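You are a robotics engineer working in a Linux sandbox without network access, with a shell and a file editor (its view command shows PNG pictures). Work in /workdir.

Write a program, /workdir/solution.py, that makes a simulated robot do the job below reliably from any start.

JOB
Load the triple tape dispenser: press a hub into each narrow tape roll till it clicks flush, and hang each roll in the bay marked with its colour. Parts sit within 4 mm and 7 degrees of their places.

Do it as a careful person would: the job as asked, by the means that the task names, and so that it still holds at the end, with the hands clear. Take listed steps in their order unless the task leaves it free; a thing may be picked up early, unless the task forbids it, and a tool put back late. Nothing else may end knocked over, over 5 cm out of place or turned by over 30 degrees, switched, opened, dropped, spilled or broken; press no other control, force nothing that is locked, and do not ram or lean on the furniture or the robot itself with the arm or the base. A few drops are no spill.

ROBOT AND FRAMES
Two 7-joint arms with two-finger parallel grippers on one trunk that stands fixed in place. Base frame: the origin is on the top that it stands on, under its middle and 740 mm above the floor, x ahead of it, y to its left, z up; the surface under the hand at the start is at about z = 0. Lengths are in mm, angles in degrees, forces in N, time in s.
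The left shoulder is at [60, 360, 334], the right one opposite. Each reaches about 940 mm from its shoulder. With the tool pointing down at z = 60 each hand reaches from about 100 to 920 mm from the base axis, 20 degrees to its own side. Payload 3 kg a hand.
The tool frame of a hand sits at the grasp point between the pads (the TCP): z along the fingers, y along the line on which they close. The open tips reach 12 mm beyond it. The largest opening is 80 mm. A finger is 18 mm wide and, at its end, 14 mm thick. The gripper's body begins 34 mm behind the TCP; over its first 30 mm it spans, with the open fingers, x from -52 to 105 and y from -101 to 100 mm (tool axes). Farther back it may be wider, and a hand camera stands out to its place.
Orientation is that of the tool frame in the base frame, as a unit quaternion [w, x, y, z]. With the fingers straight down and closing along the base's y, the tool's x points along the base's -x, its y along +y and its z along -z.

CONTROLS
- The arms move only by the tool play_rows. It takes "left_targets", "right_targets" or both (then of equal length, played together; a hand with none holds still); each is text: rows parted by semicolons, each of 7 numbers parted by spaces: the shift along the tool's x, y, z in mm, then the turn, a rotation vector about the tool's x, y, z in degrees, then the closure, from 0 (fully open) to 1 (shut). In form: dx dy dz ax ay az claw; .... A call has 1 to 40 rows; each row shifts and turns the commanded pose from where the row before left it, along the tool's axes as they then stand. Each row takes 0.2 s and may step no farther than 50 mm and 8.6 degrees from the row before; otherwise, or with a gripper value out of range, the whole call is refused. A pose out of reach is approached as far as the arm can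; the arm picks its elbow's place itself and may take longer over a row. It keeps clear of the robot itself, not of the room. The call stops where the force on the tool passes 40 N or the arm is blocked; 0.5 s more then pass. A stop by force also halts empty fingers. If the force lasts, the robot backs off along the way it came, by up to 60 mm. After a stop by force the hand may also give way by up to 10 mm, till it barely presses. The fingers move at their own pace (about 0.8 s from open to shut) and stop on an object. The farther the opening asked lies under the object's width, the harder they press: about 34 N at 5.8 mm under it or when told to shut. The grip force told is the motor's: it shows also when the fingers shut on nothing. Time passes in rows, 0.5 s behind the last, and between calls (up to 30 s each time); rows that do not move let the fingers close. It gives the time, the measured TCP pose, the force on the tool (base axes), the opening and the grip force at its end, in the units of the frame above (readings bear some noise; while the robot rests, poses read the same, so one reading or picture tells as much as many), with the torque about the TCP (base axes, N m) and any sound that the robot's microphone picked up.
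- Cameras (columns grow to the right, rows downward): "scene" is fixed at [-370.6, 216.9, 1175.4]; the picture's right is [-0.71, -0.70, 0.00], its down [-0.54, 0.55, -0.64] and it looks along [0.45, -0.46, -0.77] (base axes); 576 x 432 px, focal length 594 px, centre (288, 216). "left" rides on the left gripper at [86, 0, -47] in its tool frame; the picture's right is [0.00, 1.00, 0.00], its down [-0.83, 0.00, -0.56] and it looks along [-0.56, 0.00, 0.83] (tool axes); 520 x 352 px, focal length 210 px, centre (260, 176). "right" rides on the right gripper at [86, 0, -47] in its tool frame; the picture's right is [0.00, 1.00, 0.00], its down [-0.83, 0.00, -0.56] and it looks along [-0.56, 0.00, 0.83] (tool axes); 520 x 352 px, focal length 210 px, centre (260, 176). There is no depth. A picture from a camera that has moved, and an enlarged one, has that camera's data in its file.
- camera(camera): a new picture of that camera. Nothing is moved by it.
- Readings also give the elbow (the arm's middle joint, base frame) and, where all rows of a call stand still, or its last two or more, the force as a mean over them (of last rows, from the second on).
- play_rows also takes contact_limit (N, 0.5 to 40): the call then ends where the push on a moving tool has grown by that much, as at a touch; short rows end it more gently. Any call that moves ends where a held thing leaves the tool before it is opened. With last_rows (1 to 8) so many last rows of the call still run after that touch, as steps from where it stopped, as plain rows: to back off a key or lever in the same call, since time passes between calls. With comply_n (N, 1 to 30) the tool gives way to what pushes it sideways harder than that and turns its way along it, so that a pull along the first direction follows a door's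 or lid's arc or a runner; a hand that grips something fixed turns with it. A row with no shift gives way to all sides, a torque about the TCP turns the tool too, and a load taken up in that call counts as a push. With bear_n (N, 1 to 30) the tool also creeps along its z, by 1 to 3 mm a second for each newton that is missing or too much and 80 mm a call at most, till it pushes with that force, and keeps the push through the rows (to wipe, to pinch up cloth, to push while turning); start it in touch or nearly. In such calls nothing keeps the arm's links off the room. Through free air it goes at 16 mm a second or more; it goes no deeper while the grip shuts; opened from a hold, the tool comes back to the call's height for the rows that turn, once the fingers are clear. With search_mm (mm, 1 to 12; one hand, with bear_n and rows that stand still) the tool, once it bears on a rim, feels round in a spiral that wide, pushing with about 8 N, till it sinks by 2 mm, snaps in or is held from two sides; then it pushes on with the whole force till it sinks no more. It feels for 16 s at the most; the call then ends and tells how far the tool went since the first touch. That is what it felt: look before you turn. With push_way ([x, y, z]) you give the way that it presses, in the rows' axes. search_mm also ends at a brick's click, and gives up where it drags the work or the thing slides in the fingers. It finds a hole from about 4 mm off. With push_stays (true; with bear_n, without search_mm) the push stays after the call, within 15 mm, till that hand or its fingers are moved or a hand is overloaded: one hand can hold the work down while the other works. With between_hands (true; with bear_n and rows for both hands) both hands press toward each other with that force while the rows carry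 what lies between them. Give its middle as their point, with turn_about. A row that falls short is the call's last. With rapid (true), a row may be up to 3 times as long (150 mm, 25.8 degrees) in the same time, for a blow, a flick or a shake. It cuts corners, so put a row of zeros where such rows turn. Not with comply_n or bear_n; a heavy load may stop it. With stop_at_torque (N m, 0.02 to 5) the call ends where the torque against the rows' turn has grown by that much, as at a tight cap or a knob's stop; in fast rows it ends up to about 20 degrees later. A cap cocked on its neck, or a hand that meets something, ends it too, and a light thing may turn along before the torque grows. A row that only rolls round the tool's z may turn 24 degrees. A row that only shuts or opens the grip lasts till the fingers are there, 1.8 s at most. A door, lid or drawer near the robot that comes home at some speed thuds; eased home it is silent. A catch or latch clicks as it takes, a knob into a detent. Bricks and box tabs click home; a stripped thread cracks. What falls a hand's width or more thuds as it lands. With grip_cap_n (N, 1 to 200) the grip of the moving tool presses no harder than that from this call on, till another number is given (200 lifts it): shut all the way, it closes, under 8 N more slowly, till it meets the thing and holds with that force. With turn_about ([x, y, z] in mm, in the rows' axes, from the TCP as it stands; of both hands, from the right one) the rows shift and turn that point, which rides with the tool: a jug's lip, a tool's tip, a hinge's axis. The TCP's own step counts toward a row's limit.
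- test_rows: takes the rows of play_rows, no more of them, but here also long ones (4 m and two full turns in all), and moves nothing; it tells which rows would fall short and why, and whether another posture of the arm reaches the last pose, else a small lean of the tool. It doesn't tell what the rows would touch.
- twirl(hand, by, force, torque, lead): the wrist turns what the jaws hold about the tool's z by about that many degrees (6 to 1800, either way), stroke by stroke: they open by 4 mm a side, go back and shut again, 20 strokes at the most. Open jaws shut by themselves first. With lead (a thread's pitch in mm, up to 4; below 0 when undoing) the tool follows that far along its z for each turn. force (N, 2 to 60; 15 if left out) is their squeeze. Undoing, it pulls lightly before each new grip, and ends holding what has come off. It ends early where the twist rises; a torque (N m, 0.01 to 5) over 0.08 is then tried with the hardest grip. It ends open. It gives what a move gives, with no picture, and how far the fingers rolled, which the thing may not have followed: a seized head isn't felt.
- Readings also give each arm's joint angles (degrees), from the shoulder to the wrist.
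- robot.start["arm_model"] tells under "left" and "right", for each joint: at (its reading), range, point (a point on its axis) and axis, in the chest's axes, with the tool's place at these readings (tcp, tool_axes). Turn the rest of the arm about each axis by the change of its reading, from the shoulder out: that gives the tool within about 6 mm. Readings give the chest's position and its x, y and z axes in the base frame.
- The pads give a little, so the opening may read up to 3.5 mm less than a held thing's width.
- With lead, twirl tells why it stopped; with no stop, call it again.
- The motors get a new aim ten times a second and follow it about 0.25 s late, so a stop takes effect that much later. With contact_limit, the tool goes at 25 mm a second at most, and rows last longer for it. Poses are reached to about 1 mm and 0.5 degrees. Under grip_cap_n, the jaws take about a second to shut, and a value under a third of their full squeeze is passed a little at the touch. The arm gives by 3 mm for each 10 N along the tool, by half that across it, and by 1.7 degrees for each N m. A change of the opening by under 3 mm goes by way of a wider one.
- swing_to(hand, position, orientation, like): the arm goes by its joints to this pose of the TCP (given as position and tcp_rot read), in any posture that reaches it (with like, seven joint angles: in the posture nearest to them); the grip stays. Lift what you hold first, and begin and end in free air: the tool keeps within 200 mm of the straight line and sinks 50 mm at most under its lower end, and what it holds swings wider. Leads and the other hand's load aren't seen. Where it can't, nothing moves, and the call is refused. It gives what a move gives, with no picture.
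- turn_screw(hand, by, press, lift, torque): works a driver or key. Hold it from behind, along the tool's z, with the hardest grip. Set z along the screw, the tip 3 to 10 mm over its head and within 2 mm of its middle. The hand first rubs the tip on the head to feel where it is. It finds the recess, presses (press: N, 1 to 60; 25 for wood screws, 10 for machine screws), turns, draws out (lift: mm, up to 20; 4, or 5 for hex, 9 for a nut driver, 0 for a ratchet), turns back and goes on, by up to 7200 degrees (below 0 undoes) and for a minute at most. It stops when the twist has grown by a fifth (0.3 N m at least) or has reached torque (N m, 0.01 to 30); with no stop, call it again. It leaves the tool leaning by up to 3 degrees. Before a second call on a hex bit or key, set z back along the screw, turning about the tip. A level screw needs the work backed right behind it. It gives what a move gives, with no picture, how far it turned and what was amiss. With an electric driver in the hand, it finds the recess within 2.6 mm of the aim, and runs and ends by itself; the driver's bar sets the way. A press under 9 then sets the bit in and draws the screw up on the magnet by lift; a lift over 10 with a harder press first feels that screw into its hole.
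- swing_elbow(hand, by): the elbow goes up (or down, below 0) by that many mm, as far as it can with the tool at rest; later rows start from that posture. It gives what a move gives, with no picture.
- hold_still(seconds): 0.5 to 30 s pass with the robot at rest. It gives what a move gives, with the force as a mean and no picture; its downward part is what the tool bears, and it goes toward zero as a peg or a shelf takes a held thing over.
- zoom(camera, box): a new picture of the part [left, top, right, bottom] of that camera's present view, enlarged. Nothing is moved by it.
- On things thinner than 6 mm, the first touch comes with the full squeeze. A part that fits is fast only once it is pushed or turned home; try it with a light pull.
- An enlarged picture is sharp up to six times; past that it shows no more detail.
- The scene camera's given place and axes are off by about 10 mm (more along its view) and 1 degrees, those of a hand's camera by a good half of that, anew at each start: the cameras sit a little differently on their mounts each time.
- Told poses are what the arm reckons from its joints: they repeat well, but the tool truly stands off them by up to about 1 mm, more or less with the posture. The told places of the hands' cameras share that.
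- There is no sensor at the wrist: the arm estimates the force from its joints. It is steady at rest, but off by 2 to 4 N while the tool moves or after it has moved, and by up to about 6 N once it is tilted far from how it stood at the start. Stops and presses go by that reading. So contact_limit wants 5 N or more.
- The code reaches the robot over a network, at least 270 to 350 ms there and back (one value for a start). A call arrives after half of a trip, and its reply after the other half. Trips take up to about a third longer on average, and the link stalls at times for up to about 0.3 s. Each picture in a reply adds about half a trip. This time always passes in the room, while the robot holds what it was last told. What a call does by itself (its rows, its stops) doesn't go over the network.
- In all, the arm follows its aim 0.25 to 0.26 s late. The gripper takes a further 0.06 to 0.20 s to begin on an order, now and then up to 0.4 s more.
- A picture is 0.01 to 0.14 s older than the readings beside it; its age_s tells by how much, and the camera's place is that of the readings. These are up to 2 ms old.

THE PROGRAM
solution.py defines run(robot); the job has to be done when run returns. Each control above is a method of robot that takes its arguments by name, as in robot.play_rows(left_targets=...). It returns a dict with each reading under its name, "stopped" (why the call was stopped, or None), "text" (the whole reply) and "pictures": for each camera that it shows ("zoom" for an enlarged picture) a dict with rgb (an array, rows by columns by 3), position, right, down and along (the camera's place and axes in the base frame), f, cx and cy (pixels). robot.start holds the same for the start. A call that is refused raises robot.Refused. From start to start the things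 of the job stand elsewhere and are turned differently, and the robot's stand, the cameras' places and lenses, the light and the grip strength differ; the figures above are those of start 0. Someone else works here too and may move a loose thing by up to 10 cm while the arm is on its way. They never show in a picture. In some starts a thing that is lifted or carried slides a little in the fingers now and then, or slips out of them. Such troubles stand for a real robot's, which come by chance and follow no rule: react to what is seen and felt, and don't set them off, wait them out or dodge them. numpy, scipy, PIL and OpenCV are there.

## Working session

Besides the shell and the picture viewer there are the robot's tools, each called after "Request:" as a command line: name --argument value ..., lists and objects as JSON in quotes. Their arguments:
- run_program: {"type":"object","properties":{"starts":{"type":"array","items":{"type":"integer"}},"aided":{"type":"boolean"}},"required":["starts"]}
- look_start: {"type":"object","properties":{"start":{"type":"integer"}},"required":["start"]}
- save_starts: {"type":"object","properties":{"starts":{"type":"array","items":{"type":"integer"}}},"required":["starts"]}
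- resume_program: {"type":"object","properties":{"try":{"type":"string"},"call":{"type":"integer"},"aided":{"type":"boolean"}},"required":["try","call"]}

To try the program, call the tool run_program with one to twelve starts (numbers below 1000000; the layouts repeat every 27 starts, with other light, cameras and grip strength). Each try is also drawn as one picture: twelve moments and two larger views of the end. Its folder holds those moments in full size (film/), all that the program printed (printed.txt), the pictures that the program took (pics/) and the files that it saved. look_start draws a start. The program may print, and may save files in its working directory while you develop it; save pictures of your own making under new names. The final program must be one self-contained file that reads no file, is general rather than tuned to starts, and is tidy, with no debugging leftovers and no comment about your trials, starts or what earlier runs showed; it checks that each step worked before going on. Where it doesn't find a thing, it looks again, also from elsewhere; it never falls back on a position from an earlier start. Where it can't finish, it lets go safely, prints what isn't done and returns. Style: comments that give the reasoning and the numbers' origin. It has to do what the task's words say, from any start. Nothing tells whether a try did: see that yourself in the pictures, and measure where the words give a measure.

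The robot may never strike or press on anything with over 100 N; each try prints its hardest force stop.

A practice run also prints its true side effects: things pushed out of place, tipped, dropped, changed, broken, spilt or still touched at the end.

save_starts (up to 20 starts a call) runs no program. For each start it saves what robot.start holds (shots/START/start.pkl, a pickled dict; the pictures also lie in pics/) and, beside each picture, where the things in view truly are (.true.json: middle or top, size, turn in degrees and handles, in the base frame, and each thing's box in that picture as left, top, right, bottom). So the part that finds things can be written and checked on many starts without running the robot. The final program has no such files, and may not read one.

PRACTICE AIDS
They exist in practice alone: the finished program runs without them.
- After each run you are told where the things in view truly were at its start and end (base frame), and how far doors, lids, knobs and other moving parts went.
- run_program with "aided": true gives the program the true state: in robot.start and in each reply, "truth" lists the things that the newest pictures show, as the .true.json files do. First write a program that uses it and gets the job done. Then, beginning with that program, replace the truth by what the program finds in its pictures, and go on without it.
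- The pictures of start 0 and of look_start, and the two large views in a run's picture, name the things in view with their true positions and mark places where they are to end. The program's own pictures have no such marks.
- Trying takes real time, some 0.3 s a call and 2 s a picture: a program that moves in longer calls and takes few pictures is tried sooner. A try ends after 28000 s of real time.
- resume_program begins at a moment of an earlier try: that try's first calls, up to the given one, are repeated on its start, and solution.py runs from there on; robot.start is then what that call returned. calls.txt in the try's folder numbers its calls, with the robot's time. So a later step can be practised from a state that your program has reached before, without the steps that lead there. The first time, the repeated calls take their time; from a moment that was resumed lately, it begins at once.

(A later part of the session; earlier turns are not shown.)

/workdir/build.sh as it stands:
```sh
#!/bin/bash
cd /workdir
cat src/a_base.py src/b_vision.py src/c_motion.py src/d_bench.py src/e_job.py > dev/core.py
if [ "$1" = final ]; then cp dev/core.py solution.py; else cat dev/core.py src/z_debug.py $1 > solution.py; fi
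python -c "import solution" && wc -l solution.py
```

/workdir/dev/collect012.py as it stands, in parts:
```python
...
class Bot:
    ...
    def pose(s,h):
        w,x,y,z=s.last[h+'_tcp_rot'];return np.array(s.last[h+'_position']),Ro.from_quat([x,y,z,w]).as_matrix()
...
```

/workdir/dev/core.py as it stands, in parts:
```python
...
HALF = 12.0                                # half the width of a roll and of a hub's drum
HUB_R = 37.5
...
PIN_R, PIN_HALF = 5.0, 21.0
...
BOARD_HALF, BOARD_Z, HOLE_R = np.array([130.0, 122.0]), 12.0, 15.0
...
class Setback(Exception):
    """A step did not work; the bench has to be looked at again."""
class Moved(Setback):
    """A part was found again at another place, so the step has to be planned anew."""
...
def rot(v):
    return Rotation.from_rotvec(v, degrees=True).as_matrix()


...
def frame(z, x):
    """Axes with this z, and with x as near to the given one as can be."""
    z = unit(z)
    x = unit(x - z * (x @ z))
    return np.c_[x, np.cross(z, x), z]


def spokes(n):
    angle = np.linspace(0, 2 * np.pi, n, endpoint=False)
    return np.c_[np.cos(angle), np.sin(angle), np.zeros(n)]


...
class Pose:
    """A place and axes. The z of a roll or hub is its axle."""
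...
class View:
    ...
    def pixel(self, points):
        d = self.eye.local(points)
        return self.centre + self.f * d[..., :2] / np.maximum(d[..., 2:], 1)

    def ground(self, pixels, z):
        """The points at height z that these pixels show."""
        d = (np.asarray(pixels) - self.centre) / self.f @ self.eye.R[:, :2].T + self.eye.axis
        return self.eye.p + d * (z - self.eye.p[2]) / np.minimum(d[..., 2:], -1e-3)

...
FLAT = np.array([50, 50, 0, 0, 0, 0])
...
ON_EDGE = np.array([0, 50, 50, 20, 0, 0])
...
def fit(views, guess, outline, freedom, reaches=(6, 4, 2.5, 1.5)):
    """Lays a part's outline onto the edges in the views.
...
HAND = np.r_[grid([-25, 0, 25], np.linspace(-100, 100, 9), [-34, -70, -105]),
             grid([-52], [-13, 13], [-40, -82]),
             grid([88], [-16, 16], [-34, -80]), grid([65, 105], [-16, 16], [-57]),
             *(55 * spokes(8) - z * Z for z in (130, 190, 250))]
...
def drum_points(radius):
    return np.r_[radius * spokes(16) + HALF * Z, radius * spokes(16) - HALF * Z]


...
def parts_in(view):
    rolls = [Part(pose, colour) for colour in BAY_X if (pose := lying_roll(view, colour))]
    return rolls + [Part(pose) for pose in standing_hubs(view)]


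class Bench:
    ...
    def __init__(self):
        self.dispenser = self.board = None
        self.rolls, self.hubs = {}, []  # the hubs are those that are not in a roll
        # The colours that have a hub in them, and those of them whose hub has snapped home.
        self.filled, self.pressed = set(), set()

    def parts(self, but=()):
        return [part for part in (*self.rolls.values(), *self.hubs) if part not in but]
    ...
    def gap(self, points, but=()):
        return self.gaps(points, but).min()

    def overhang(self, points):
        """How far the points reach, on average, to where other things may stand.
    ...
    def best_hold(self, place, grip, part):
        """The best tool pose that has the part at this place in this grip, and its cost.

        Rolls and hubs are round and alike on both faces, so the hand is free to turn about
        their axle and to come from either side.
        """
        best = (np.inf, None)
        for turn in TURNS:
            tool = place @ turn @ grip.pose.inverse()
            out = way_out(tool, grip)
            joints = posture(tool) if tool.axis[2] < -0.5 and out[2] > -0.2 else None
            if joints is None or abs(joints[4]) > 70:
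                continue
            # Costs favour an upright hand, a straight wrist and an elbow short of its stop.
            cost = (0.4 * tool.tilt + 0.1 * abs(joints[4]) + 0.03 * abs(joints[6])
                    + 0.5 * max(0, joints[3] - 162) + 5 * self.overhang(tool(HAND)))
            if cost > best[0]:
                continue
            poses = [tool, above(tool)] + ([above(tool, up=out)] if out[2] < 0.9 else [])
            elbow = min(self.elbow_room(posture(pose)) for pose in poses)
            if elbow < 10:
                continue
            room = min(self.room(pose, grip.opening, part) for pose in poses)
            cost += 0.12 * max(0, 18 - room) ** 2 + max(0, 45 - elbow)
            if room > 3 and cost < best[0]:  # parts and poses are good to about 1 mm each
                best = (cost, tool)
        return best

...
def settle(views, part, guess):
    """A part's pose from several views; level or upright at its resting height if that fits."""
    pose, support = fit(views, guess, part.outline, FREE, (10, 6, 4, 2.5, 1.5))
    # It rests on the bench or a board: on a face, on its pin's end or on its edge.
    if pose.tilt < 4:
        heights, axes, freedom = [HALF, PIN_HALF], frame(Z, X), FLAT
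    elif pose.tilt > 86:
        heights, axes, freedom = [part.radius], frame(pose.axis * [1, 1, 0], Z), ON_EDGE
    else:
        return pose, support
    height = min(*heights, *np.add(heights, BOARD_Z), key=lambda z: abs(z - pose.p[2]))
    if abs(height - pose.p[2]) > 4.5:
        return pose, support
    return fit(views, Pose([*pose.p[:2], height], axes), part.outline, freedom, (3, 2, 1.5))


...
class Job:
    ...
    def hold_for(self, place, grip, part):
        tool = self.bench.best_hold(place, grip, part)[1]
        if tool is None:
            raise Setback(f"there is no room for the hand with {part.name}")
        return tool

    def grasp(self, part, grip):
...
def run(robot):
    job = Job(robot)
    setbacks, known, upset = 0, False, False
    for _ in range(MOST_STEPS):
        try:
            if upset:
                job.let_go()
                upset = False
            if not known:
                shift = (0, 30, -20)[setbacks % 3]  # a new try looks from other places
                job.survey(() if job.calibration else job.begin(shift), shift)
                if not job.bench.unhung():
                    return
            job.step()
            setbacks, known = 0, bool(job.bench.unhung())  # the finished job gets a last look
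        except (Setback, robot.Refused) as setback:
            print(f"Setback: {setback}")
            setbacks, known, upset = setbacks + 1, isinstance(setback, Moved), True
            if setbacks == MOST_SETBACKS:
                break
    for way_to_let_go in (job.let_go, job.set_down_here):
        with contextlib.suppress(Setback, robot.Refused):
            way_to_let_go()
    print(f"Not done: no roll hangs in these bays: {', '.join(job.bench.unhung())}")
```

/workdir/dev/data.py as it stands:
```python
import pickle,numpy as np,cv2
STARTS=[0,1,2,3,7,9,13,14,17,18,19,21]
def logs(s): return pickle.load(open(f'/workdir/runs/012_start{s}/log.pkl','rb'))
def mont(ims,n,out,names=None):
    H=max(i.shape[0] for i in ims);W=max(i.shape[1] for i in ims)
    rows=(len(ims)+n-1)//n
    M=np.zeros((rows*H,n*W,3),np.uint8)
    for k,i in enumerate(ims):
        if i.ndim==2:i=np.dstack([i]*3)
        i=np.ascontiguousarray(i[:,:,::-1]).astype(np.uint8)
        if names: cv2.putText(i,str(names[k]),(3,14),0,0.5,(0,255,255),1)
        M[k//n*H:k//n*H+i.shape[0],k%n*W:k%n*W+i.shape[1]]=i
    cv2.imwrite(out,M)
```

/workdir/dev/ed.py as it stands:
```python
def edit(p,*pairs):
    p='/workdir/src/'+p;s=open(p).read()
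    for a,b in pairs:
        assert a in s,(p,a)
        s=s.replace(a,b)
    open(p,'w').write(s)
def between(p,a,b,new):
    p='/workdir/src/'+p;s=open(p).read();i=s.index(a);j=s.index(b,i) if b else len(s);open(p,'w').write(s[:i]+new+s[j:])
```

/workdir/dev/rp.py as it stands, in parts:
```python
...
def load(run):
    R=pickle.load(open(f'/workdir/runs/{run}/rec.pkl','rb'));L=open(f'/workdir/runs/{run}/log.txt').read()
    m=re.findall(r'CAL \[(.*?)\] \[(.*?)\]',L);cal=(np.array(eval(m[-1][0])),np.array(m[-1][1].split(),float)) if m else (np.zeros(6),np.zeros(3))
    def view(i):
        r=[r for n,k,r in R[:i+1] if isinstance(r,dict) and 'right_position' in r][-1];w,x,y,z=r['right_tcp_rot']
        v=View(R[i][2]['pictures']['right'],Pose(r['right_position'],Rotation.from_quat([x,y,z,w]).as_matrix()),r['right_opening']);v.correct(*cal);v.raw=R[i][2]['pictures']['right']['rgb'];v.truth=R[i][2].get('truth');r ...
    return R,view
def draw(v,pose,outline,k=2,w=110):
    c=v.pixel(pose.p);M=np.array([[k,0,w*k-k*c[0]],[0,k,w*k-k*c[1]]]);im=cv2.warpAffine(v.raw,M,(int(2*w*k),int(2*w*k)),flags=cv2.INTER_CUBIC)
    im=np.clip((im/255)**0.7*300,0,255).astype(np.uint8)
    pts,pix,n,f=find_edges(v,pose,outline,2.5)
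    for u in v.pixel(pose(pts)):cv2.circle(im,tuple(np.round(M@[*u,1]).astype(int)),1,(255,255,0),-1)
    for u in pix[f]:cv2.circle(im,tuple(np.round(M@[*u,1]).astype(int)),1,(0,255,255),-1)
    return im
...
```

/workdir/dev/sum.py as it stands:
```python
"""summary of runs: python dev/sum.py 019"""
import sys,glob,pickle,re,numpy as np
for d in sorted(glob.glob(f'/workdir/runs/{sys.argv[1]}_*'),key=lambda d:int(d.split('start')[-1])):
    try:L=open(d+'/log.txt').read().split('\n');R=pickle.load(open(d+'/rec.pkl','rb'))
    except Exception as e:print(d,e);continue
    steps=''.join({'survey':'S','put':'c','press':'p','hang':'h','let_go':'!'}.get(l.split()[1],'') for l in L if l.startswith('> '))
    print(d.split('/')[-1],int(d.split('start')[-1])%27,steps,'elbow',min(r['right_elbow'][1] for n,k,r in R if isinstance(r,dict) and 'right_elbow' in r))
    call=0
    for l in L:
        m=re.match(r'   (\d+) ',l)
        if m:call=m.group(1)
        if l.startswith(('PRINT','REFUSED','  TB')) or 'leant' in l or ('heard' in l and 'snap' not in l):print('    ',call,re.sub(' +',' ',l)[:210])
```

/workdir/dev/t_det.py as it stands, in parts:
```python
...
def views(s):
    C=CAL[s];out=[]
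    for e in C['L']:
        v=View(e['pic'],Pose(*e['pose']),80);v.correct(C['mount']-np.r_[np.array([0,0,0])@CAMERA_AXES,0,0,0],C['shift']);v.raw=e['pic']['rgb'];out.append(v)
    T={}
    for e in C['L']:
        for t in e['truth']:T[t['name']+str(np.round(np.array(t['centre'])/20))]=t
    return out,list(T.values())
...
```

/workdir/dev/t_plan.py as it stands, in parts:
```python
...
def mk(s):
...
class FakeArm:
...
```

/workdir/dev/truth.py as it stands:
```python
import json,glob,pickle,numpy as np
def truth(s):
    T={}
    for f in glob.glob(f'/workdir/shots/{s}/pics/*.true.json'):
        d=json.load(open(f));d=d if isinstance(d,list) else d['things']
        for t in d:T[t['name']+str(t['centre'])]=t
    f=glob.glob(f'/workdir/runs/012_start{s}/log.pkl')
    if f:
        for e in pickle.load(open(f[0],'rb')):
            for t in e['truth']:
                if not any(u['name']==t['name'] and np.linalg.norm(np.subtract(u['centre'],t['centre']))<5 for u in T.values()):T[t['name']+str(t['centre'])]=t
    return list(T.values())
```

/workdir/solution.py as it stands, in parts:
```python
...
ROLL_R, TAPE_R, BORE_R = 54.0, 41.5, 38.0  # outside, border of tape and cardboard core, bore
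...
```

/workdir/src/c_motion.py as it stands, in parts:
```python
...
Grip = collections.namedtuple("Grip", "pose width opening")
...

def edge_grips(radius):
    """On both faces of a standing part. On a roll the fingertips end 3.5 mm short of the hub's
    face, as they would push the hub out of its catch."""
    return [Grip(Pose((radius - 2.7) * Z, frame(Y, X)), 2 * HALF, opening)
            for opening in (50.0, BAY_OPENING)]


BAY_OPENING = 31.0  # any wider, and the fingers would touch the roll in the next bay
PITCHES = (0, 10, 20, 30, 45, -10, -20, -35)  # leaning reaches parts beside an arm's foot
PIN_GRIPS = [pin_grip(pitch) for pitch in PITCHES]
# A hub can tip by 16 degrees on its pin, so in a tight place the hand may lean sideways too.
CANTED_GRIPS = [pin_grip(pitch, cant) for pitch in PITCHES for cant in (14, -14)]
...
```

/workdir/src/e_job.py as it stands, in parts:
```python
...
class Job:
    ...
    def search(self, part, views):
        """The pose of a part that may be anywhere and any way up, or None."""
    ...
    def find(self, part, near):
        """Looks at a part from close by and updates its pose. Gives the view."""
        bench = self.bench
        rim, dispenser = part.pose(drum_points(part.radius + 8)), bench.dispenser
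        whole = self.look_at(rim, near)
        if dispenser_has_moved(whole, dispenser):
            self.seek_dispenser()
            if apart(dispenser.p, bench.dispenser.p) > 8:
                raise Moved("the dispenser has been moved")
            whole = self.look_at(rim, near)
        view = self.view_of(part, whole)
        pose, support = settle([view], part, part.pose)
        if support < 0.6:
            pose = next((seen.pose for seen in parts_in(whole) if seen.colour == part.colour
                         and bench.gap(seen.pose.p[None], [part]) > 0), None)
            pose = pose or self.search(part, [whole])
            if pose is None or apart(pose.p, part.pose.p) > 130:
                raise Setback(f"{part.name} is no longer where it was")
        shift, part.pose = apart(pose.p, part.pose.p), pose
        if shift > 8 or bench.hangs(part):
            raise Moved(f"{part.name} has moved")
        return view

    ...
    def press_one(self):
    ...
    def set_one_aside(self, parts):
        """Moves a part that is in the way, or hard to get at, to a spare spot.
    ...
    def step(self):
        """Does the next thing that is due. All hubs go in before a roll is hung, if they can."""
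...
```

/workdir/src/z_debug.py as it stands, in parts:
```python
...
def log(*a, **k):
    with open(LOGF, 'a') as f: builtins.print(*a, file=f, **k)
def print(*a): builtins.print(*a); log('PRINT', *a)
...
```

```bash
cd /workdir && grep -n "BENCH\|PRINT\|^> p\|^> grasp\|^< grasp\|^> hang\|fit find\|left the tool" runs/025_start76/log.txt | sed 's/  */ /g; s/ P\[[^P]*P\[[^P]*[{s].*$//' | cut -c1-200 | sed -n '14,56p'; echo;  grep -B8 -A12 "no room" runs/025_start66/log.txt | grep -v TRUE | sed 's/  */ /g' | cut -c1-150 | head -12; python dev/sum.py 025 | grep -v "practice\|DROP\|thud\|left the tool\|no room" | cut -c1-200
```

```text
127: fit find 1 outline [P[ 255.6 -792.8 21.3]t9.8,0.96]
134:< grasp green[ 255.6 -792.9 22. ]t10.3 = None grip P[-0.3 46. 3.8]t0.2
136:> put P[ 189.6 -721.1 24. ]t0.0
147:> press hub[ 459. -187.8 21. ]t0.0 red[ 298.7 -633.4 24. ]t0.0 P[ 0. 0. 17.5]t0.0
148:> grasp hub[ 459. -187.8 21. ]t0.0 P[ 0. 0. 17.5]t0.0
155: fit find 1 hub_outline [P[ 459.5 -188.5 20.6]t1.9,0.96]
156: fit find 1 hub_outline [P[ 459.3 -188.5 21. ]t0.0,0.96]
164:< grasp hub[ 459.5 -188.4 21. ]t0.0 = None grip P[ 0.6 0.6 17.6]t0.3
169: fit find 1 outline [P[ 298. -632.6 25.3]t1.4,0.99]
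170: fit find 1 outline [P[ 298. -632.9 24. ]t0.0,0.98]
184:> push_home red[ 298. -632.9 24. ]t0.0
191:> press hub[226.2 -96.9 24. ]t0.0 green[ 189.5 -722.4 25.4]t0.0 P[-3.2 0. 17.9]t10.0
192:> grasp hub[226.2 -96.9 24. ]t0.0 P[-3.2 0. 17.9]t10.0
197: fit find 1 hub_outline [P[226.5 -97.6 25.6]t1.3,1.00]
198: fit find 1 hub_outline [P[226.6 -97.3 24. ]t0.0,1.00]
206:< grasp hub[226.7 -97.2 24. ]t0.0 = None grip P[-3.8 0.7 17.3]t10.0
208: 106 go play r t248.8 cpu0.2 [421.4, -530.8, 185.3] F [0, 1, -1] op 0.0 q [-14, -6, -12, 148, 1, 48, 7] ['heard: thud', 'stopped in row 20 (right hand): the held thing left the tool; the commanded
209:PRINT Setback: the right hand did not get there (stopped in row 20 (right hand): the held thing left the tool; the commanded pose is now the measured one)
226: BENCH [red[ 299.2 -634.3 24. ]t0.0,green[ 189.4 -723.6 24. ]t0.0,yellow[ 167.2 -584.4 24. ]t0.0,hub[ 434.8 -399.7 21. ]t0.0,hub[ 236.7 -204.2 24. ]t0.0]
227:> press hub[ 434.8 -399.7 21. ]t0.0 green[ 189.4 -723.6 24. ]t0.0 P[ 0. 0. 17.5]t0.0
228:> grasp hub[ 434.8 -399.7 21. ]t0.0 P[ 0. 0. 17.5]t0.0
234: fit find 1 hub_outline [P[ 431.4 -399.6 14.1]t0.9,0.79]
235: fit find 1 hub_outline [P[ 430.6 -399.5 12. ]t0.0,0.75]
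236:PRINT Setback: there is no room for the hand with a hub
254: BENCH [red[ 299.3 -634. 24. ]t0.0,green[ 189.5 -723.4 24. ]t0.0,yellow[ 167.4 -584.1 24. ]t0.0,hub[ 434.9 -399.4 21. ]t0.0,hub[ 236.6 -204.2 24. ]t0.0]
255:> press hub[ 434.9 -399.4 21. ]t0.0 green[ 189.5 -723.4 24. ]t0.0 P[ 0. 0. 17.5]t0.0
256:> grasp hub[ 434.9 -399.4 21. ]t0.0 P[ 0. 0. 17.5]t0.0
262: fit find 1 hub_outline [P[ 431.3 -399.5 13.8]t1.7,0.76]
263: fit find 1 hub_outline [P[ 430.6 -399.4 12. ]t0.0,0.72]
264:PRINT Setback: there is no room for the hand with a hub
282: BENCH [red[ 299.4 -634.2 24. ]t0.0,green[ 189.5 -723.6 24. ]t0.0,yellow[ 167.4 -584.3 24. ]t0.0,hub[ 435. -399.6 21. ]t0.0,hub[ 236.6 -204.3 24. ]t0.0]
283:> press hub[ 435. -399.6 21. ]t0.0 green[ 189.5 -723.6 24. ]t0.0 P[ 0. 0. 17.5]t0.0
284:> grasp hub[ 435. -399.6 21. ]t0.0 P[ 0. 0. 17.5]t0.0
290: fit find 1 hub_outline [P[ 431.4 -399.6 13.9]t1.0,0.77]
291: fit find 1 hub_outline [P[ 430.7 -399.4 12. ]t0.0,0.74]
292:PRINT Setback: there is no room for the hand with a hub
310: BENCH [red[ 299.1 -634.4 24. ]t0.0,green[ 189.3 -724. 24. ]t0.0,yellow[ 167. -584.6 24. ]t0.0,hub[ 434.8 -399.8 21. ]t0.0,hub[ 236.4 -204.3 24. ]t0.0]
311:> press hub[ 434.8 -399.8 21. ]t0.0 green[ 189.3 -724. 24. ]t0.0 P[ 0. 0. 17.5]t0.0
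312:> grasp hub[ 434.8 -399.8 21. ]t0.0 P[ 0. 0. 17.5]t0.0
318: fit find 1 hub_outline [P[ 431.3 -399.6 13.9]t0.8,0.79]
319: fit find 1 hub_outline [P[ 430.5 -399.5 12. ]t0.0,0.77]
320:PRINT Setback: there is no room for the hand with a hub
338: BENCH [red[ 299.4 -634. 24. ]t0.0,green[ 189.6 -723.6 24. ]t0.0,yellow[ 167.4 -584.2 24. ]t0.0,hub[ 434.9 -399.4 21. ]t0.0,hub[ 236.7 -204.1 24. ]t0.0]

 75 camera
 fit grasp 2 hub_outline [P[272.6 154.7 23.8]t2.0,0.96]
 fit grasp 2 hub_outline [P[272.6 154.6 24. ]t0.0,0.93]
 fit grasp 1 hub_outline [P[272.6 154.5 23.9]t0.5,0.89]
 76 feel play r t169.0 cpu0.2 [272.4, 153.7, 43.7] F [-1, 1, -1] op 27.7 q [44, 40, 25, 108, -20, 57, 11] 
 77 jaws play r t170.4 cpu0.0 [272.4, 153.7, 43.5] F [-1, 3, 0] op 9.1 q [45, 41, 25, 107, -20, 58, 11] 
< grasp hub[272.6 154.6 24. ]t0.0 = None grip P[-7.5 0.1 18. ]t20.2
 78 go play r t172.3 cpu0.0 [273.6, 158.6, 93.1] F [-1, 2, -2] op 9.1 q [44, 36, 26, 107, -18, 62, 10] 
PRINT Setback: there is no room for the hand with the green roll
> let_go
 79 g hold r t174.2 cpu0.0 [273.5, 158.5, 92.8] F [0, 3, -2] op 9.1 q [44, 36, 26, 107, -18, 62, 10] 
 80 go play r t175.3 cpu0.0 [274.8, 158.4, 92.5] F [0, 2, -2] op 9.1 q [44, 36, 26, 107, -18, 62, 10] 
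025_start54 0 Scccpppch!Schch!Schc!ShS elbow -603.0
025_start55 1 Sc!Sccpppc!Shc!S!Shc!ShS elbow -493.1
     236 PRINT Setback: the green roll is no longer where it was
025_start58 4 Scc!Sccpppc!Shc!Shc!Sh!ShS elbow -550.1
025_start61 7 Sc!Scccpppc!Sch!Sch!Sc!Sch!S!ShchchS elbow -570.1
     148 PRINT Setback: the red roll has slipped out of the hand
025_start63 9 Scccpppc!Shch!Schch!ShS elbow -555.9
025_start65 11 Scccpppc!Shch!Schch!ShS elbow -564.1
025_start66 12 Sccpp!Sppc!Shch!Shc!ShS elbow -447.1
025_start70 16 Sc!!cpppch!Shc!Shch!S!!hS elbow -608.9
     48 PRINT Setback: the green roll has moved
     54 PRINT Setback: the green roll has moved
     279 PRINT Setback: the yellow roll has moved
     284 PRINT Setback: the yellow roll has moved
025_start76 22 Sc!Scpp!Sp!Sp!Sp!Sp!Sp!Sp!Sp!Sp! elbow -564.1
     234 PRINT Not done: no roll hangs in these bays: red, green, yellow
025_start78 24 Sccpppch!Shch!Schch!ShS elbow -588.2
```

```bash
cd /workdir/dev && python - <<'E'
from ed import *
between('d_bench.py','    # It rests on the bench or a board: on a face',None,'''    # It rests on the bench or a board: on a face, on its pin's end or on its edge. A hub lies on
    # its face only where a hole takes the pin.
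    if pose.tilt < 4:
        heights = [PIN_HALF, BOARD_Z + HALF, BOARD_Z + PIN_HALF] + ([HALF] if part.colour else [])
        axes, freedom = frame(Z, X), FLAT
    elif pose.tilt > 86:
        heights = [part.radius, BOARD_Z + part.radius]
        axes, freedom = frame(pose.axis * [1, 1, 0], Z), ON_EDGE
    else:
        return pose, support
    height = min(heights, key=lambda z: abs(z - pose.p[2]))
    if abs(height - max(pose.p[2], min(heights))) > 4.5:  # it lies on something else
        return pose, support
    resting = Pose(views[0].ground(views[0].pixel(pose.p), height), axes)
    return fit(views, resting, part.outline, freedom, (3, 2, 1.5))
''')
edit('d_bench.py',
('''        self.filled, self.pressed = set(), set()
''','''        self.filled, self.pressed = set(), set()
        self.lean = self.turn = 0  # of the hand and the wrist, where there is a choice
'''),
('''            # Costs favour an upright hand, a straight wrist and an elbow short of its stop.
            cost = (0.4 * tool.tilt + 0.1 * abs(joints[4]) + 0.03 * abs(joints[6])
                    + 0.5 * max(0, joints[3] - 162) + 5 * self.overhang(tool(HAND)))
''','''            # The costs also favour an untwisted forearm and an elbow short of its stop.
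            cost = (0.4 * abs(tool.tilt - self.lean) + 0.03 * abs(joints[6] - self.turn)
                    + 0.1 * abs(joints[4]) + 0.5 * max(0, joints[3] - 162)
                    + 5 * self.overhang(tool(HAND)))
'''))
edit('e_job.py',
('''        tool = self.bench.best_hold(place, grip, part)[1]
        if tool is None:
            raise Setback(f"there is no room for the hand with {part.name}")
        return tool
''','''        """The hold for a planned step, which may use up the 3 mm that the plan left spare."""
        for shift in (0 * Z, 3 * Z, *3 * spokes(8)):
            if tool := self.bench.best_hold(place + shift, grip, part)[1]:
                return tool + -shift
        raise Moved(f"there is no room for the hand with {part.name}")
'''),
('''            if not known:
                shift = (0, 30, -20)[setbacks % 3]  # a new try looks from other places
''','''            # New tries look from other places, and come at the parts from other sides.
            shift = (0, 30, -20)[setbacks % 3]
            job.bench.lean, job.bench.turn = ((0, 0), (20, -70), (10, 60))[setbacks // 2 % 3]
            if not known:
'''))
E
cd /workdir; python - <<'E'
import re
L=open('runs/025_start76/log.txt').read();m=re.findall(r'CAL \[(.*?)\] \[(.*?)\]',L)[-1]
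open('dev/res76.py','w').write(f'''
_ji=Job.__init__
def _init(self,robot):
    _ji(self,robot);b=self.bench;b.filled={{'red'}};b.pressed={{'red'}}
    b.dispenser=Pose([291,-370,0],rot(-95*Z));self.calibration=(np.array([{m[0]}]),np.array([{",".join(m[1].split())}]))
    log('CAL', np.round(self.calibration[0], 2).tolist(), self.calibration[1])
Job.__init__=_init
''')
E
./build.sh dev/res76.py; awk 'length>100' dev/core.py; sed -n '209,216p' runs/025_start76/log.txt | cut -c1-100
```

```text
1723 solution.py
PRINT Setback: the right hand did not get there (stopped in row 20 (right hand): the held thing left
> let_go
   107 g hold r t250.7 cpu0.0 [421.7, -530.2, 185.2] F [0, 2, -1] op 0.0 q [-14, -6, -12, 148, 1, 48
   108 jaws play r t252.0 cpu0.0 [421.8, -530.2, 185.2] F [0, 2, -1] op 8.0 q [-14, -6, -12, 148, 1,
< let_go = None grip None
> survey [] 30
   109 go play r t255.0 cpu0.1 [356.5, -344.1, 320.6] F [0, -1, -2] op 8.0 q [1, -24, 2, 143, 1, 91,
   110 jaws play r t256.7 cpu0.0 [356.5, -344.1, 320.6] F [0, -1, -2] op 79.5 q [1, -24, 2, 143, 1, 
```

Request:
resume_program --try "025_start76" --call 108 --aided true

```text
start 76: the program ran to its end; ended at 616 s after 165 calls; force stops 0; side effects: none; picture: runs/026_start76/film.png
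truly, at the start (base frame, mm): triple tape dispenser middle [291.0, -370.0, 46.0], turned -95.0 degrees; narrow red tape roll middle [299.0, -633.0, 24.0], turned 99.0 degrees; narrow green tape roll middle [258.0, -794.0, 21.0], turned -113.0 degrees; narrow yellow tape roll middle [159.0, -607.0, 24.0], turned 87.0 degrees; tape hub middle [227.0, -97.0, 24.0], turned 95.0 degrees; tape hub middle [459.0, -188.0, 21.0], turned -174.0 degrees; tape hub middle [237.0, -205.0, 24.0], turned 95.0 degrees; tape loading leaflet middle [614.0, -370.0, 133.0], turned -90.0 degrees; tape roll board middle [238.0, -643.0, 6.0], turned -81.0 degrees; steel roller middle [300.0, 13.0, 23.0], turned 90.0 degrees; hub board middle [279.0, -146.0, 6.0], turned -85.0 degrees; steel roller middle [300.0, 75.0, 23.0], turned 90.0 degrees; roller board middle [300.0, 75.0, 7.0], turned -90.0 degrees
truly, at the end (base frame, mm): triple tape dispenser middle [291.0, -370.0, 46.0], turned -95.0 degrees; narrow red tape roll middle [330.0, -324.0, 70.0], turned -5.0 degrees; narrow green tape roll middle [326.0, -374.0, 70.0], turned -5.0 degrees; narrow yellow tape roll middle [321.0, -424.0, 70.0], turned 175.0 degrees; tape hub middle [326.0, -374.0, 70.0], turned 175.0 degrees; tape hub middle [330.0, -324.0, 70.0], turned 175.0 degrees; tape hub middle [321.0, -424.0, 70.0], turned -5.0 degrees; hub board middle [279.0, -146.0, 6.0], turned -85.0 degrees; tape loading leaflet middle [614.0, -370.0, 133.0], turned -90.0 degrees; steel roller middle [300.0, 13.0, 23.0], turned 90.0 degrees
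Setback: there is no room for the hand with a hub
```

```bash
cd /workdir && grep -B6 "no room" runs/026_start76/log.txt | grep -v TRUE | sed 's/  */ /g' | cut -c1-140; grep "^> p\|^> grasp" runs/026_start76/log.txt | sed 's/  */ /g' | head -12; cat dev/t_plan.py
```

```text
 9 go play r t276.3 cpu0.3 [414.6, -376.8, 203.4] F [0, 2, 0] op 27.6 q [22, -25, -28, 165, -26, 36, -121] 
 10 travel swin r t278.2 cpu0.0 [414.6, -376.4, 203.2] F [-2, 2, -2] op 27.6 q [-2, -23, 0, 166, -7, 33, -134] 
 11 go play r t280.2 cpu0.0 [434.9, -399.5, 173.2] F [0, 3, 0] op 27.6 q [5, -12, -12, 160, -5, 33, -173] 
 12 camera
 fit find 1 hub_outline [P[ 431.2 -399.6 14. ]t1.2,0.79]
 fit find 1 hub_outline [P[ 433.6 -400.1 21. ]t0.0,0.54]
PRINT Setback: there is no room for the hand with a hub
> press hub[ 434.7 -399.5 21. ]t0.0 green[ 189.4 -723.5 24. ]t0.0 P[ 0. 0. 17.5]t0.0
> grasp hub[ 434.7 -399.5 21. ]t0.0 P[ 0. 0. 17.5]t0.0
> press hub[ 431.2 -399.6 14. ]t1.3 green[ 189.4 -723.5 24. ]t0.0 P[ 3.2 0. 17.9]t10.0
> grasp hub[ 431.2 -399.6 14. ]t1.3 P[ 3.2 0. 17.9]t10.0
> push_home green[ 189.5 -722.7 24. ]t0.0
> press hub[ 236.4 -204.1 24. ]t0.0 yellow[ 167.1 -584.2 24. ]t0.0 P[-9.7 0. 16.9]t30.0
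> grasp hub[ 236.4 -204.1 24. ]t0.0 P[-9.7 0. 16.9]t30.0
> push_home yellow[ 167.3 -584.2 24. ]t0.0
> grasp red[ 299.1 -634. 24. ]t0.0 P[-14.5 0. 14.5]t45.0
> put P[ 324.9 -659.4 66. ]t90.0
> grasp red[ 325. -659.7 67.2]t89.8 P[ 0. 0. 51.3]t90.0
> grasp green[ 189.5 -722.7 24. ]t0.0 P[-14.5 0. 14.5]t45.0
"""runs the step logic and the travel logic on true layouts with a simulated arm"""
import sys,time,re;sys.path.insert(0,'/workdir/dev')
from truth import *
from core import *
import core
np.set_printoptions(precision=0,suppress=True,linewidth=200)
def layout(s):
    T=truth(s)
    for f in glob.glob('/workdir/runs/02*/rec.pkl') if s in (4,10,11,23) else []:
        if int(f.split('start')[-1].split('/')[0])%27==s:
            for n,k,r in pickle.load(open(f,'rb'))[:28]:
                for t in r.get('truth') or []:
                    if not any(u['name']==t['name'] and np.linalg.norm(np.subtract(u['centre'],t['centre']))<5 for u in T):T.append(t)
            break
    return T
def mk(s):
    b=Bench();L=None
    for t in layout(s):
        P=Pose(t['centre'],rot(t['yaw']*Z));n=t['name']
        if 'disp' in n:b.dispenser=P+-46*Z
        elif 'narrow' in n:b.add(Part(P,n.split()[1]))
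        elif n=='tape hub':b.hubs.append(Part(P))
        elif n=='tape roll board':b.board=P+-6*Z
        elif 'loading leaflet' in n:L=P+-133*Z
    return b,L
def real(b,L,pts):
    l=L.local(pts)
    leaf=np.maximum.reduce([abs(l[:,0])-210,(-96+0.5*l[:,2]-l[:,1])*0.89,l[:,2]-265]).min()
    y=pts[:,1]-b.dispenser.p[1];rol=np.maximum.reduce([349-y,abs(pts[:,0]-275)-110,pts[:,2]-41]).min()
    return min(leaf,rol)
class FakeArm:
    def __init__(s,j):
        s.j=j;s.pose=Pose([340,j.bench.dispenser.p[1]+60,320],down(bearing(np.array([280,j.bench.dispenser.p[1]+420]))+180,30));s.joints=posture(s.pose);s.opening=80
        s.sw=0;s.gap=(99,'');s.elbow=99;s.lim=0;s.dev=0
    def check(s,p,strict):
        j=s.j;pts=p(HAND)
        if strict:
            pts=np.r_[pts,p(finger_points(s.opening))]
            if j.held:pts=np.r_[pts,(p@j.grip.pose)(drum_points(j.held.radius))]
        s.gap=min(s.gap,(min(real(j.bench,j.L,pts),j.bench.gap(pts,[j.held]) if strict else 99),f'{len(j.o)}{strict}'))
    def go(s,*poses,step=40,strict='w'):
        for p in poses:
            s.joints=follow(s.joints,p);s.pose=p;s.check(p,strict);s.elbow=min(s.elbow,s.j.bench.elbow_room(s.joints));s.lim=max(s.lim,abs(s.joints.clip(LOWEST-3,HIGHEST+3)-s.joints).max())
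    def swing(s,pose,q):
        s.sw+=1
        for t in np.linspace(0,1,7):p=chain(s.joints+(q-s.joints)*t)[-1];s.check(p,'s');s.dev=max(s.dev,norm(p.p-pose.p))
        s.joints=q
    def jaws(s,o):s.opening=o
VIEW=None
class Fake(Job):
    def __init__(s,b,L):
        global VIEW
        s.bench=b;s.L=L;s.held=s.grip=None;s.o=[];s.arm=FakeArm(s);s.robot=type('R',(),{'Refused':KeyError})
        if VIEW is None:
            import rp;VIEW=rp.load('020_start0')[1](156)
        s.view=VIEW
    def look(s):return s.view
    def take(s,part,grip):
        c,t=s.bench.best_hold(part.pose,grip,part);a=s.arm;a.jaws(grip.opening);s.look_at(part.pose(drum_points(part.radius+8)),above(t,100))
        s.travel(above(t,up=way_out(t,grip)));a.go(t+30*way_out(t,grip),t,t+30*Z,above(t),strict='');a.jaws(grip.width);s.held,s.grip=part,grip;s.c=c;s.t=t.tilt
    def put(s,place,k='c'):
        c,t=s.bench.best_hold(place,s.grip,s.held if k!='p' else s.roll);a=s.arm
        if k=='p':s.look_at(place(drum_points(62)),above(t,120))
        if k=='h':s.look_at(s.bench.dispenser(grid(range(-75,76,25),[MARK_Y-18,MARK_Y+18],[MARK_Z])),above(t,115))
        s.travel(above(t) if k!='h' else t+110*Z);out=way_out(t,s.grip);a.go(t+30*Z,t,t+30*out,above(t,up=out),strict='');s.held.pose=t@s.grip.pose
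        if k=='c':k='s' if place.tilt>45 else 'c' if s.bench.seated(s.held) else 'A'
        if k=='s' and place.p[2]<60:k='B'
        s.o.append(f'{k}{(s.held.colour or "h")[0]}{s.t:.0f}'+(f'({s.c:.0f},{c:.0f})' if max(c,s.c)>35 else ''));s.held=s.grip=None
    def press(s,hub,roll,grip):
        s.take(hub,grip);s.roll=roll;s.put(roll.pose,'p');s.bench.hubs.remove(hub);s.bench.filled.add(roll.colour);s.bench.pressed.add(roll.colour)
    def hang(s,roll):s.grip=s.grip._replace(opening=BAY_OPENING);s.put(s.bench.bay(roll.colour),'h')
def play(b,L,name):
    j=Fake(b,L);t0=time.time();a=j.arm
    try:
        while b.unhung() and len(j.o)<20:j.step()
    except Setback as e:j.o.append(str(e))
    print(name,f'{time.time()-t0:.0f}s sw{a.sw} dev{a.dev:.0f} gap{a.gap[0]:.0f}@{a.gap[1]} elbow{a.elbow:.0f} lim{a.lim:.0f}',*j.o,flush=True)
if __name__=='__main__':
  for s in map(int,sys.argv[1:]) if sys.argv[1:] else range(27):
    b,L=mk(s)
    if not b.board or b.missing():print(s,'incomplete',[p.name for p in b.missing()],b.board is None);continue
    play(b,L,s)
```

```bash
cd /workdir && grep -A22 "no room" runs/026_start76/log.txt | grep "fit\|camera\|< grasp" | sed 's/  */ /g' | cut -c1-140; grep "TRUE tape hub" runs/026_start76/log.txt | head -4; python - <<'E'
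import sys,glob;sys.path.insert(0,'dev')
from rp import *
R,view=load('026_start76');v=view(12)
a=draw(v,Pose([435,-400,21]),hub_outline,4,60);b=draw(v,Pose([431.2,-399.6,14]),hub_outline,4,60)
cv2.imwrite('/tmp/a.png',np.hstack([a,b])[...,::-1])
E
```

```text
 17 camera
 fit find 1 hub_outline [P[ 433.3 -402.1 17. ]t3.3,0.71]
 fit find 1 hub_outline [P[ 433.6 -400.6 21. ]t0.0,0.64]
 19 camera
 fit grasp 2 hub_outline [P[ 433.6 -400.4 20.8]t1.9,0.60]
 fit grasp 2 hub_outline [P[ 434.3 -400. 21. ]t0.0,0.59]
 fit grasp 1 hub_outline [P[ 434.4 -400. 21.1]t0.4,0.59]
< grasp hub[ 434.3 -400. 21. ]t0.0 = None grip P[ 3.9 0.1 18.5]t10.0
      TRUE tape hub [435.0, -400.0, 21.0] 49.0 0
      TRUE tape hub [299.0, -634.0, 24.0] 141.0 0
      TRUE tape hub [237.0, -205.0, 24.0] 95.0 0
      TRUE tape hub [145.0, -743.0, 176.0] -180.0 0
```

View /tmp/a.png

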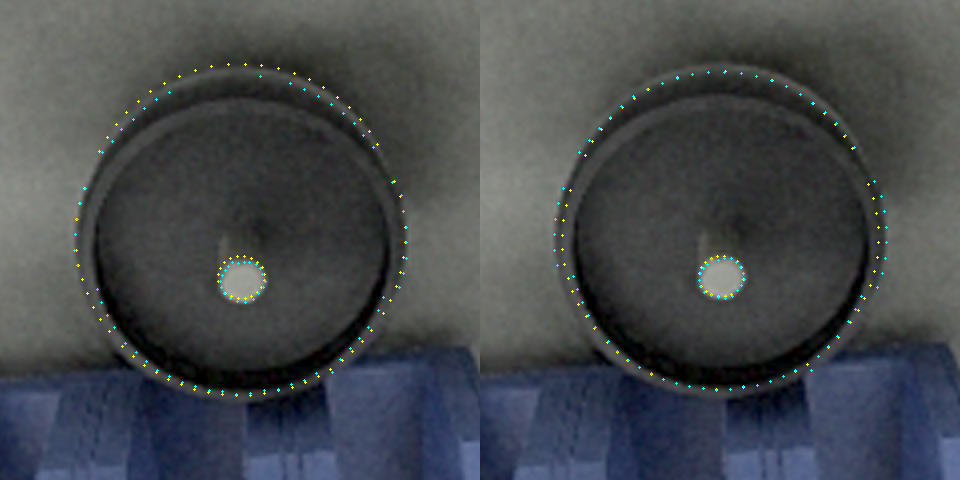

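```bash
cd /workdir/dev && python - <<'E'
from ed import *
edit('e_job.py',
('''        if support < 0.6:
            pose = next((seen.pose for seen in parts_in(whole) if seen.colour == part.colour
                         and bench.gap(seen.pose.p[None], [part]) > 0), None)
            pose = pose or self.search(part, [whole])
''','''        if support < 0.5:
            pose = next((seen.pose for seen in parts_in(whole) if seen.colour == part.colour
                         and bench.gap(seen.pose.p[None], [part]) > 0), None)
            pose = settle([view], part, pose)[0] if pose else self.search(part, [whole])
'''))
E
cd ..; ./build.sh; cat > dev/t_land.py <<'E'
"""where can a fallen hub or reel be got from?"""
import sys;sys.path.insert(0,'/workdir/dev')
from t_plan import *
rng=np.random.default_rng(int(sys.argv[1]))
class Quick(Fake):
    def travel(s,g):pass
    def look_at(s,*a):pass
FakeArm.go=lambda *a,**k:None
for s in map(int,sys.argv[2:]):
    b0,L=mk(s);j=Quick(b0,L)
    while len(b0.hubs)>1:j.step()
    D=b0.dispenser;x=rng.choice([-50,0,50]);E=frame(X,Y);t=lambda:frame(rot(14*spokes(12)[rng.integers(12)])[:,2],X)
    cases={'slot':Pose([x,35,70],E),'front':Pose([x,-30,80],E),'top':Pose([x+10,30,102]),'slope':Pose([x,-30,88],rot(27*X)),
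      'L':Pose([117,rng.uniform(-90,90),21],t()),'R':Pose([-117,rng.uniform(-90,90),21],t()),'back':Pose([x,144,21],t()),'cut':Pose([x,-145,21],t()),
      'Ledge':Pose([100,rng.uniform(-90,90),37.5],E),'backedge':Pose([x,127,37.5],frame(Y,X))}
    out=[]
    for n,p in cases.items():
        b=copy.deepcopy(b0);h=b.hubs[0];h.pose=D@p;h.set_aside=False
        if p.p[2]<50 and b.gap(h.pose(drum_points(HUB_R)),[h])<-2:continue
        j=Quick(b,L)
        ok=j.press_one() or (j.set_one_aside([h]) and j.press_one())
        out.append(n if ok else n.upper()+'!!')
    print(s,D.p,*out,flush=True)
E
export OMP_NUM_THREADS=1 OPENBLAS_NUM_THREADS=1; timeout 560 python dev/t_land.py 0 $(seq 0 2 26) > /tmp/p0.txt 2>&1 &
timeout 560 python dev/t_land.py 1 $(seq 1 2 26) > /tmp/p1.txt 2>&1; wait; sort -n /tmp/p0.txt /tmp/p1.txt
```

```text
1716 solution.py
0 [ 322. -369.    0.] SLOT!! front top SLOPE!! L R back Ledge BACKEDGE!!
1 [ 266. -153.    0.] SLOT!! front top slope L R back CUT!! LEDGE!! backedge
2 [268.  19.   0.] SLOT!! FRONT!! top slope L R back CUT!! LEDGE!! backedge
3 [197.  30.   0.] SLOT!! FRONT!! top slope L R!! cut LEDGE!!
4 [ 326. -352.    0.] SLOT!! FRONT!! top SLOPE!! L R back LEDGE!! BACKEDGE!!
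5 [355.  28.   0.] SLOT!! FRONT!! top slope R back cut LEDGE!! BACKEDGE!!
6 [309.  30.   0.] SLOT!! FRONT!! top slope L R back cut LEDGE!! backedge
7 [ 282. -351.    0.] SLOT!! FRONT!! top SLOPE!! L R back LEDGE!! backedge
8 [333.  42.   0.] SLOT!! FRONT!! top slope L back cut LEDGE!! BACKEDGE!!
9 [ 310. -329.    0.] SLOT!! FRONT!! top SLOPE!! L R back LEDGE!! backedge
10 [ 296. -265.    0.] SLOT!! FRONT!! top SLOPE!! L R back LEDGE!! backedge
11 [ 308. -314.    0.] SLOT!! front top SLOPE!! L R back Ledge backedge
12 [278. -64.   0.] SLOT!! FRONT!! top slope L R BACK!! cut Ledge BACKEDGE!!
13 [ 288. -188.    0.] SLOT!! front top slope R back CUT!! LEDGE!! backedge
14 [304. -56.   0.] SLOT!! front top slope R back cut LEDGE!! backedge
15 [ 359. -373.    0.] SLOT!! FRONT!! top slope L R back CUT!! LEDGE!! BACKEDGE!!
16 [ 289. -376.    0.] SLOT!! FRONT!! top SLOPE!! L R back Ledge backedge
17 [ 333. -275.    0.] SLOT!! FRONT!! top slope L R back CUT!! LEDGE!! BACKEDGE!!
18 [208.  34.   0.] SLOT!! FRONT!! top slope L R!! cut LEDGE!! BACKEDGE!!
19 [346.  78.   0.] SLOT!! FRONT!! top slope L R back cut LEDGE!! BACKEDGE!!
20 [328.  49.   0.] SLOT!! FRONT!! top slope L R back cut LEDGE!! BACKEDGE!!
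21 [ 312. -431.    0.] SLOT!! front top slope L cut Ledge BACKEDGE!!
22 [ 291. -370.    0.] SLOT!! front top SLOPE!! L R back LEDGE!! backedge
23 [ 296. -351.    0.] SLOT!! FRONT!! top SLOPE!! R back LEDGE!! backedge
24 [ 291. -322.    0.] SLOT!! front top SLOPE!! L R back LEDGE!! backedge
25 [318.  32.   0.] SLOT!! FRONT!! top slope R back cut LEDGE!! BACKEDGE!!
26 [323.  33.   0.] SLOT!! FRONT!! top slope L R back cut LEDGE!! BACKEDGE!!
```

```bash
cd /workdir/dev && python - <<'E'
from ed import *
between('c_motion.py','def edge_grips(radius):','BAY_OPENING = 31.0','''def edge_grips(radius):
    """On both faces of a standing part.

    On a roll the fingertips end 3.5 short of the hub's face, as they would push the hub out of
    its catch. On a hub they only take the rim, which stands out of a bay far enough.
    """
    middle = (51.3 if radius == ROLL_R else 40.5) * Z
    return [Grip(Pose(middle, frame(Y, X)), 2 * HALF, opening) for opening in (50.0, BAY_OPENING)]


''')
E
cd ..; ./build.sh; export OMP_NUM_THREADS=1 OPENBLAS_NUM_THREADS=1; timeout 560 python dev/t_land.py 0 $(seq 0 4 26) > /tmp/p0.txt 2>&1 &
OMP_NUM_THREADS=1 timeout 560 python dev/t_land.py 1 $(seq 1 4 26) > /tmp/p1.txt 2>&1; wait; sort -n /tmp/p0.txt /tmp/p1.txt; grep -c "practice" solution.py
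```

```text
1719 solution.py
0 [ 322. -369.    0.] slot front top SLOPE!! L R back Ledge backedge
1 [ 266. -153.    0.] slot front top slope L R back CUT!! LEDGE!! backedge
4 [ 326. -352.    0.] SLOT!! FRONT!! top SLOPE!! L R back LEDGE!! BACKEDGE!!
5 [355.  28.   0.] SLOT!! FRONT!! top slope L R back cut LEDGE!! BACKEDGE!!
8 [333.  42.   0.] SLOT!! FRONT!! top slope L R back cut Ledge BACKEDGE!!
9 [ 310. -329.    0.] SLOT!! FRONT!! top SLOPE!! L R back LEDGE!! backedge
12 [278. -64.   0.] slot FRONT!! top slope L R back cut Ledge BACKEDGE!!
13 [ 288. -188.    0.] slot front top slope R back CUT!! LEDGE!! backedge
16 [ 289. -376.    0.] SLOT!! FRONT!! top SLOPE!! L R back Ledge backedge
17 [ 333. -275.    0.] SLOT!! FRONT!! top slope L R back CUT!! LEDGE!! BACKEDGE!!
20 [328.  49.   0.] SLOT!! FRONT!! top slope L R back cut LEDGE!! BACKEDGE!!
21 [ 312. -431.    0.] SLOT!! front top slope L R cut Ledge BACKEDGE!!
24 [ 291. -322.    0.] SLOT!! front top SLOPE!! L R back LEDGE!! backedge
25 [318.  32.   0.] SLOT!! FRONT!! top slope R back cut LEDGE!! BACKEDGE!!
0
```

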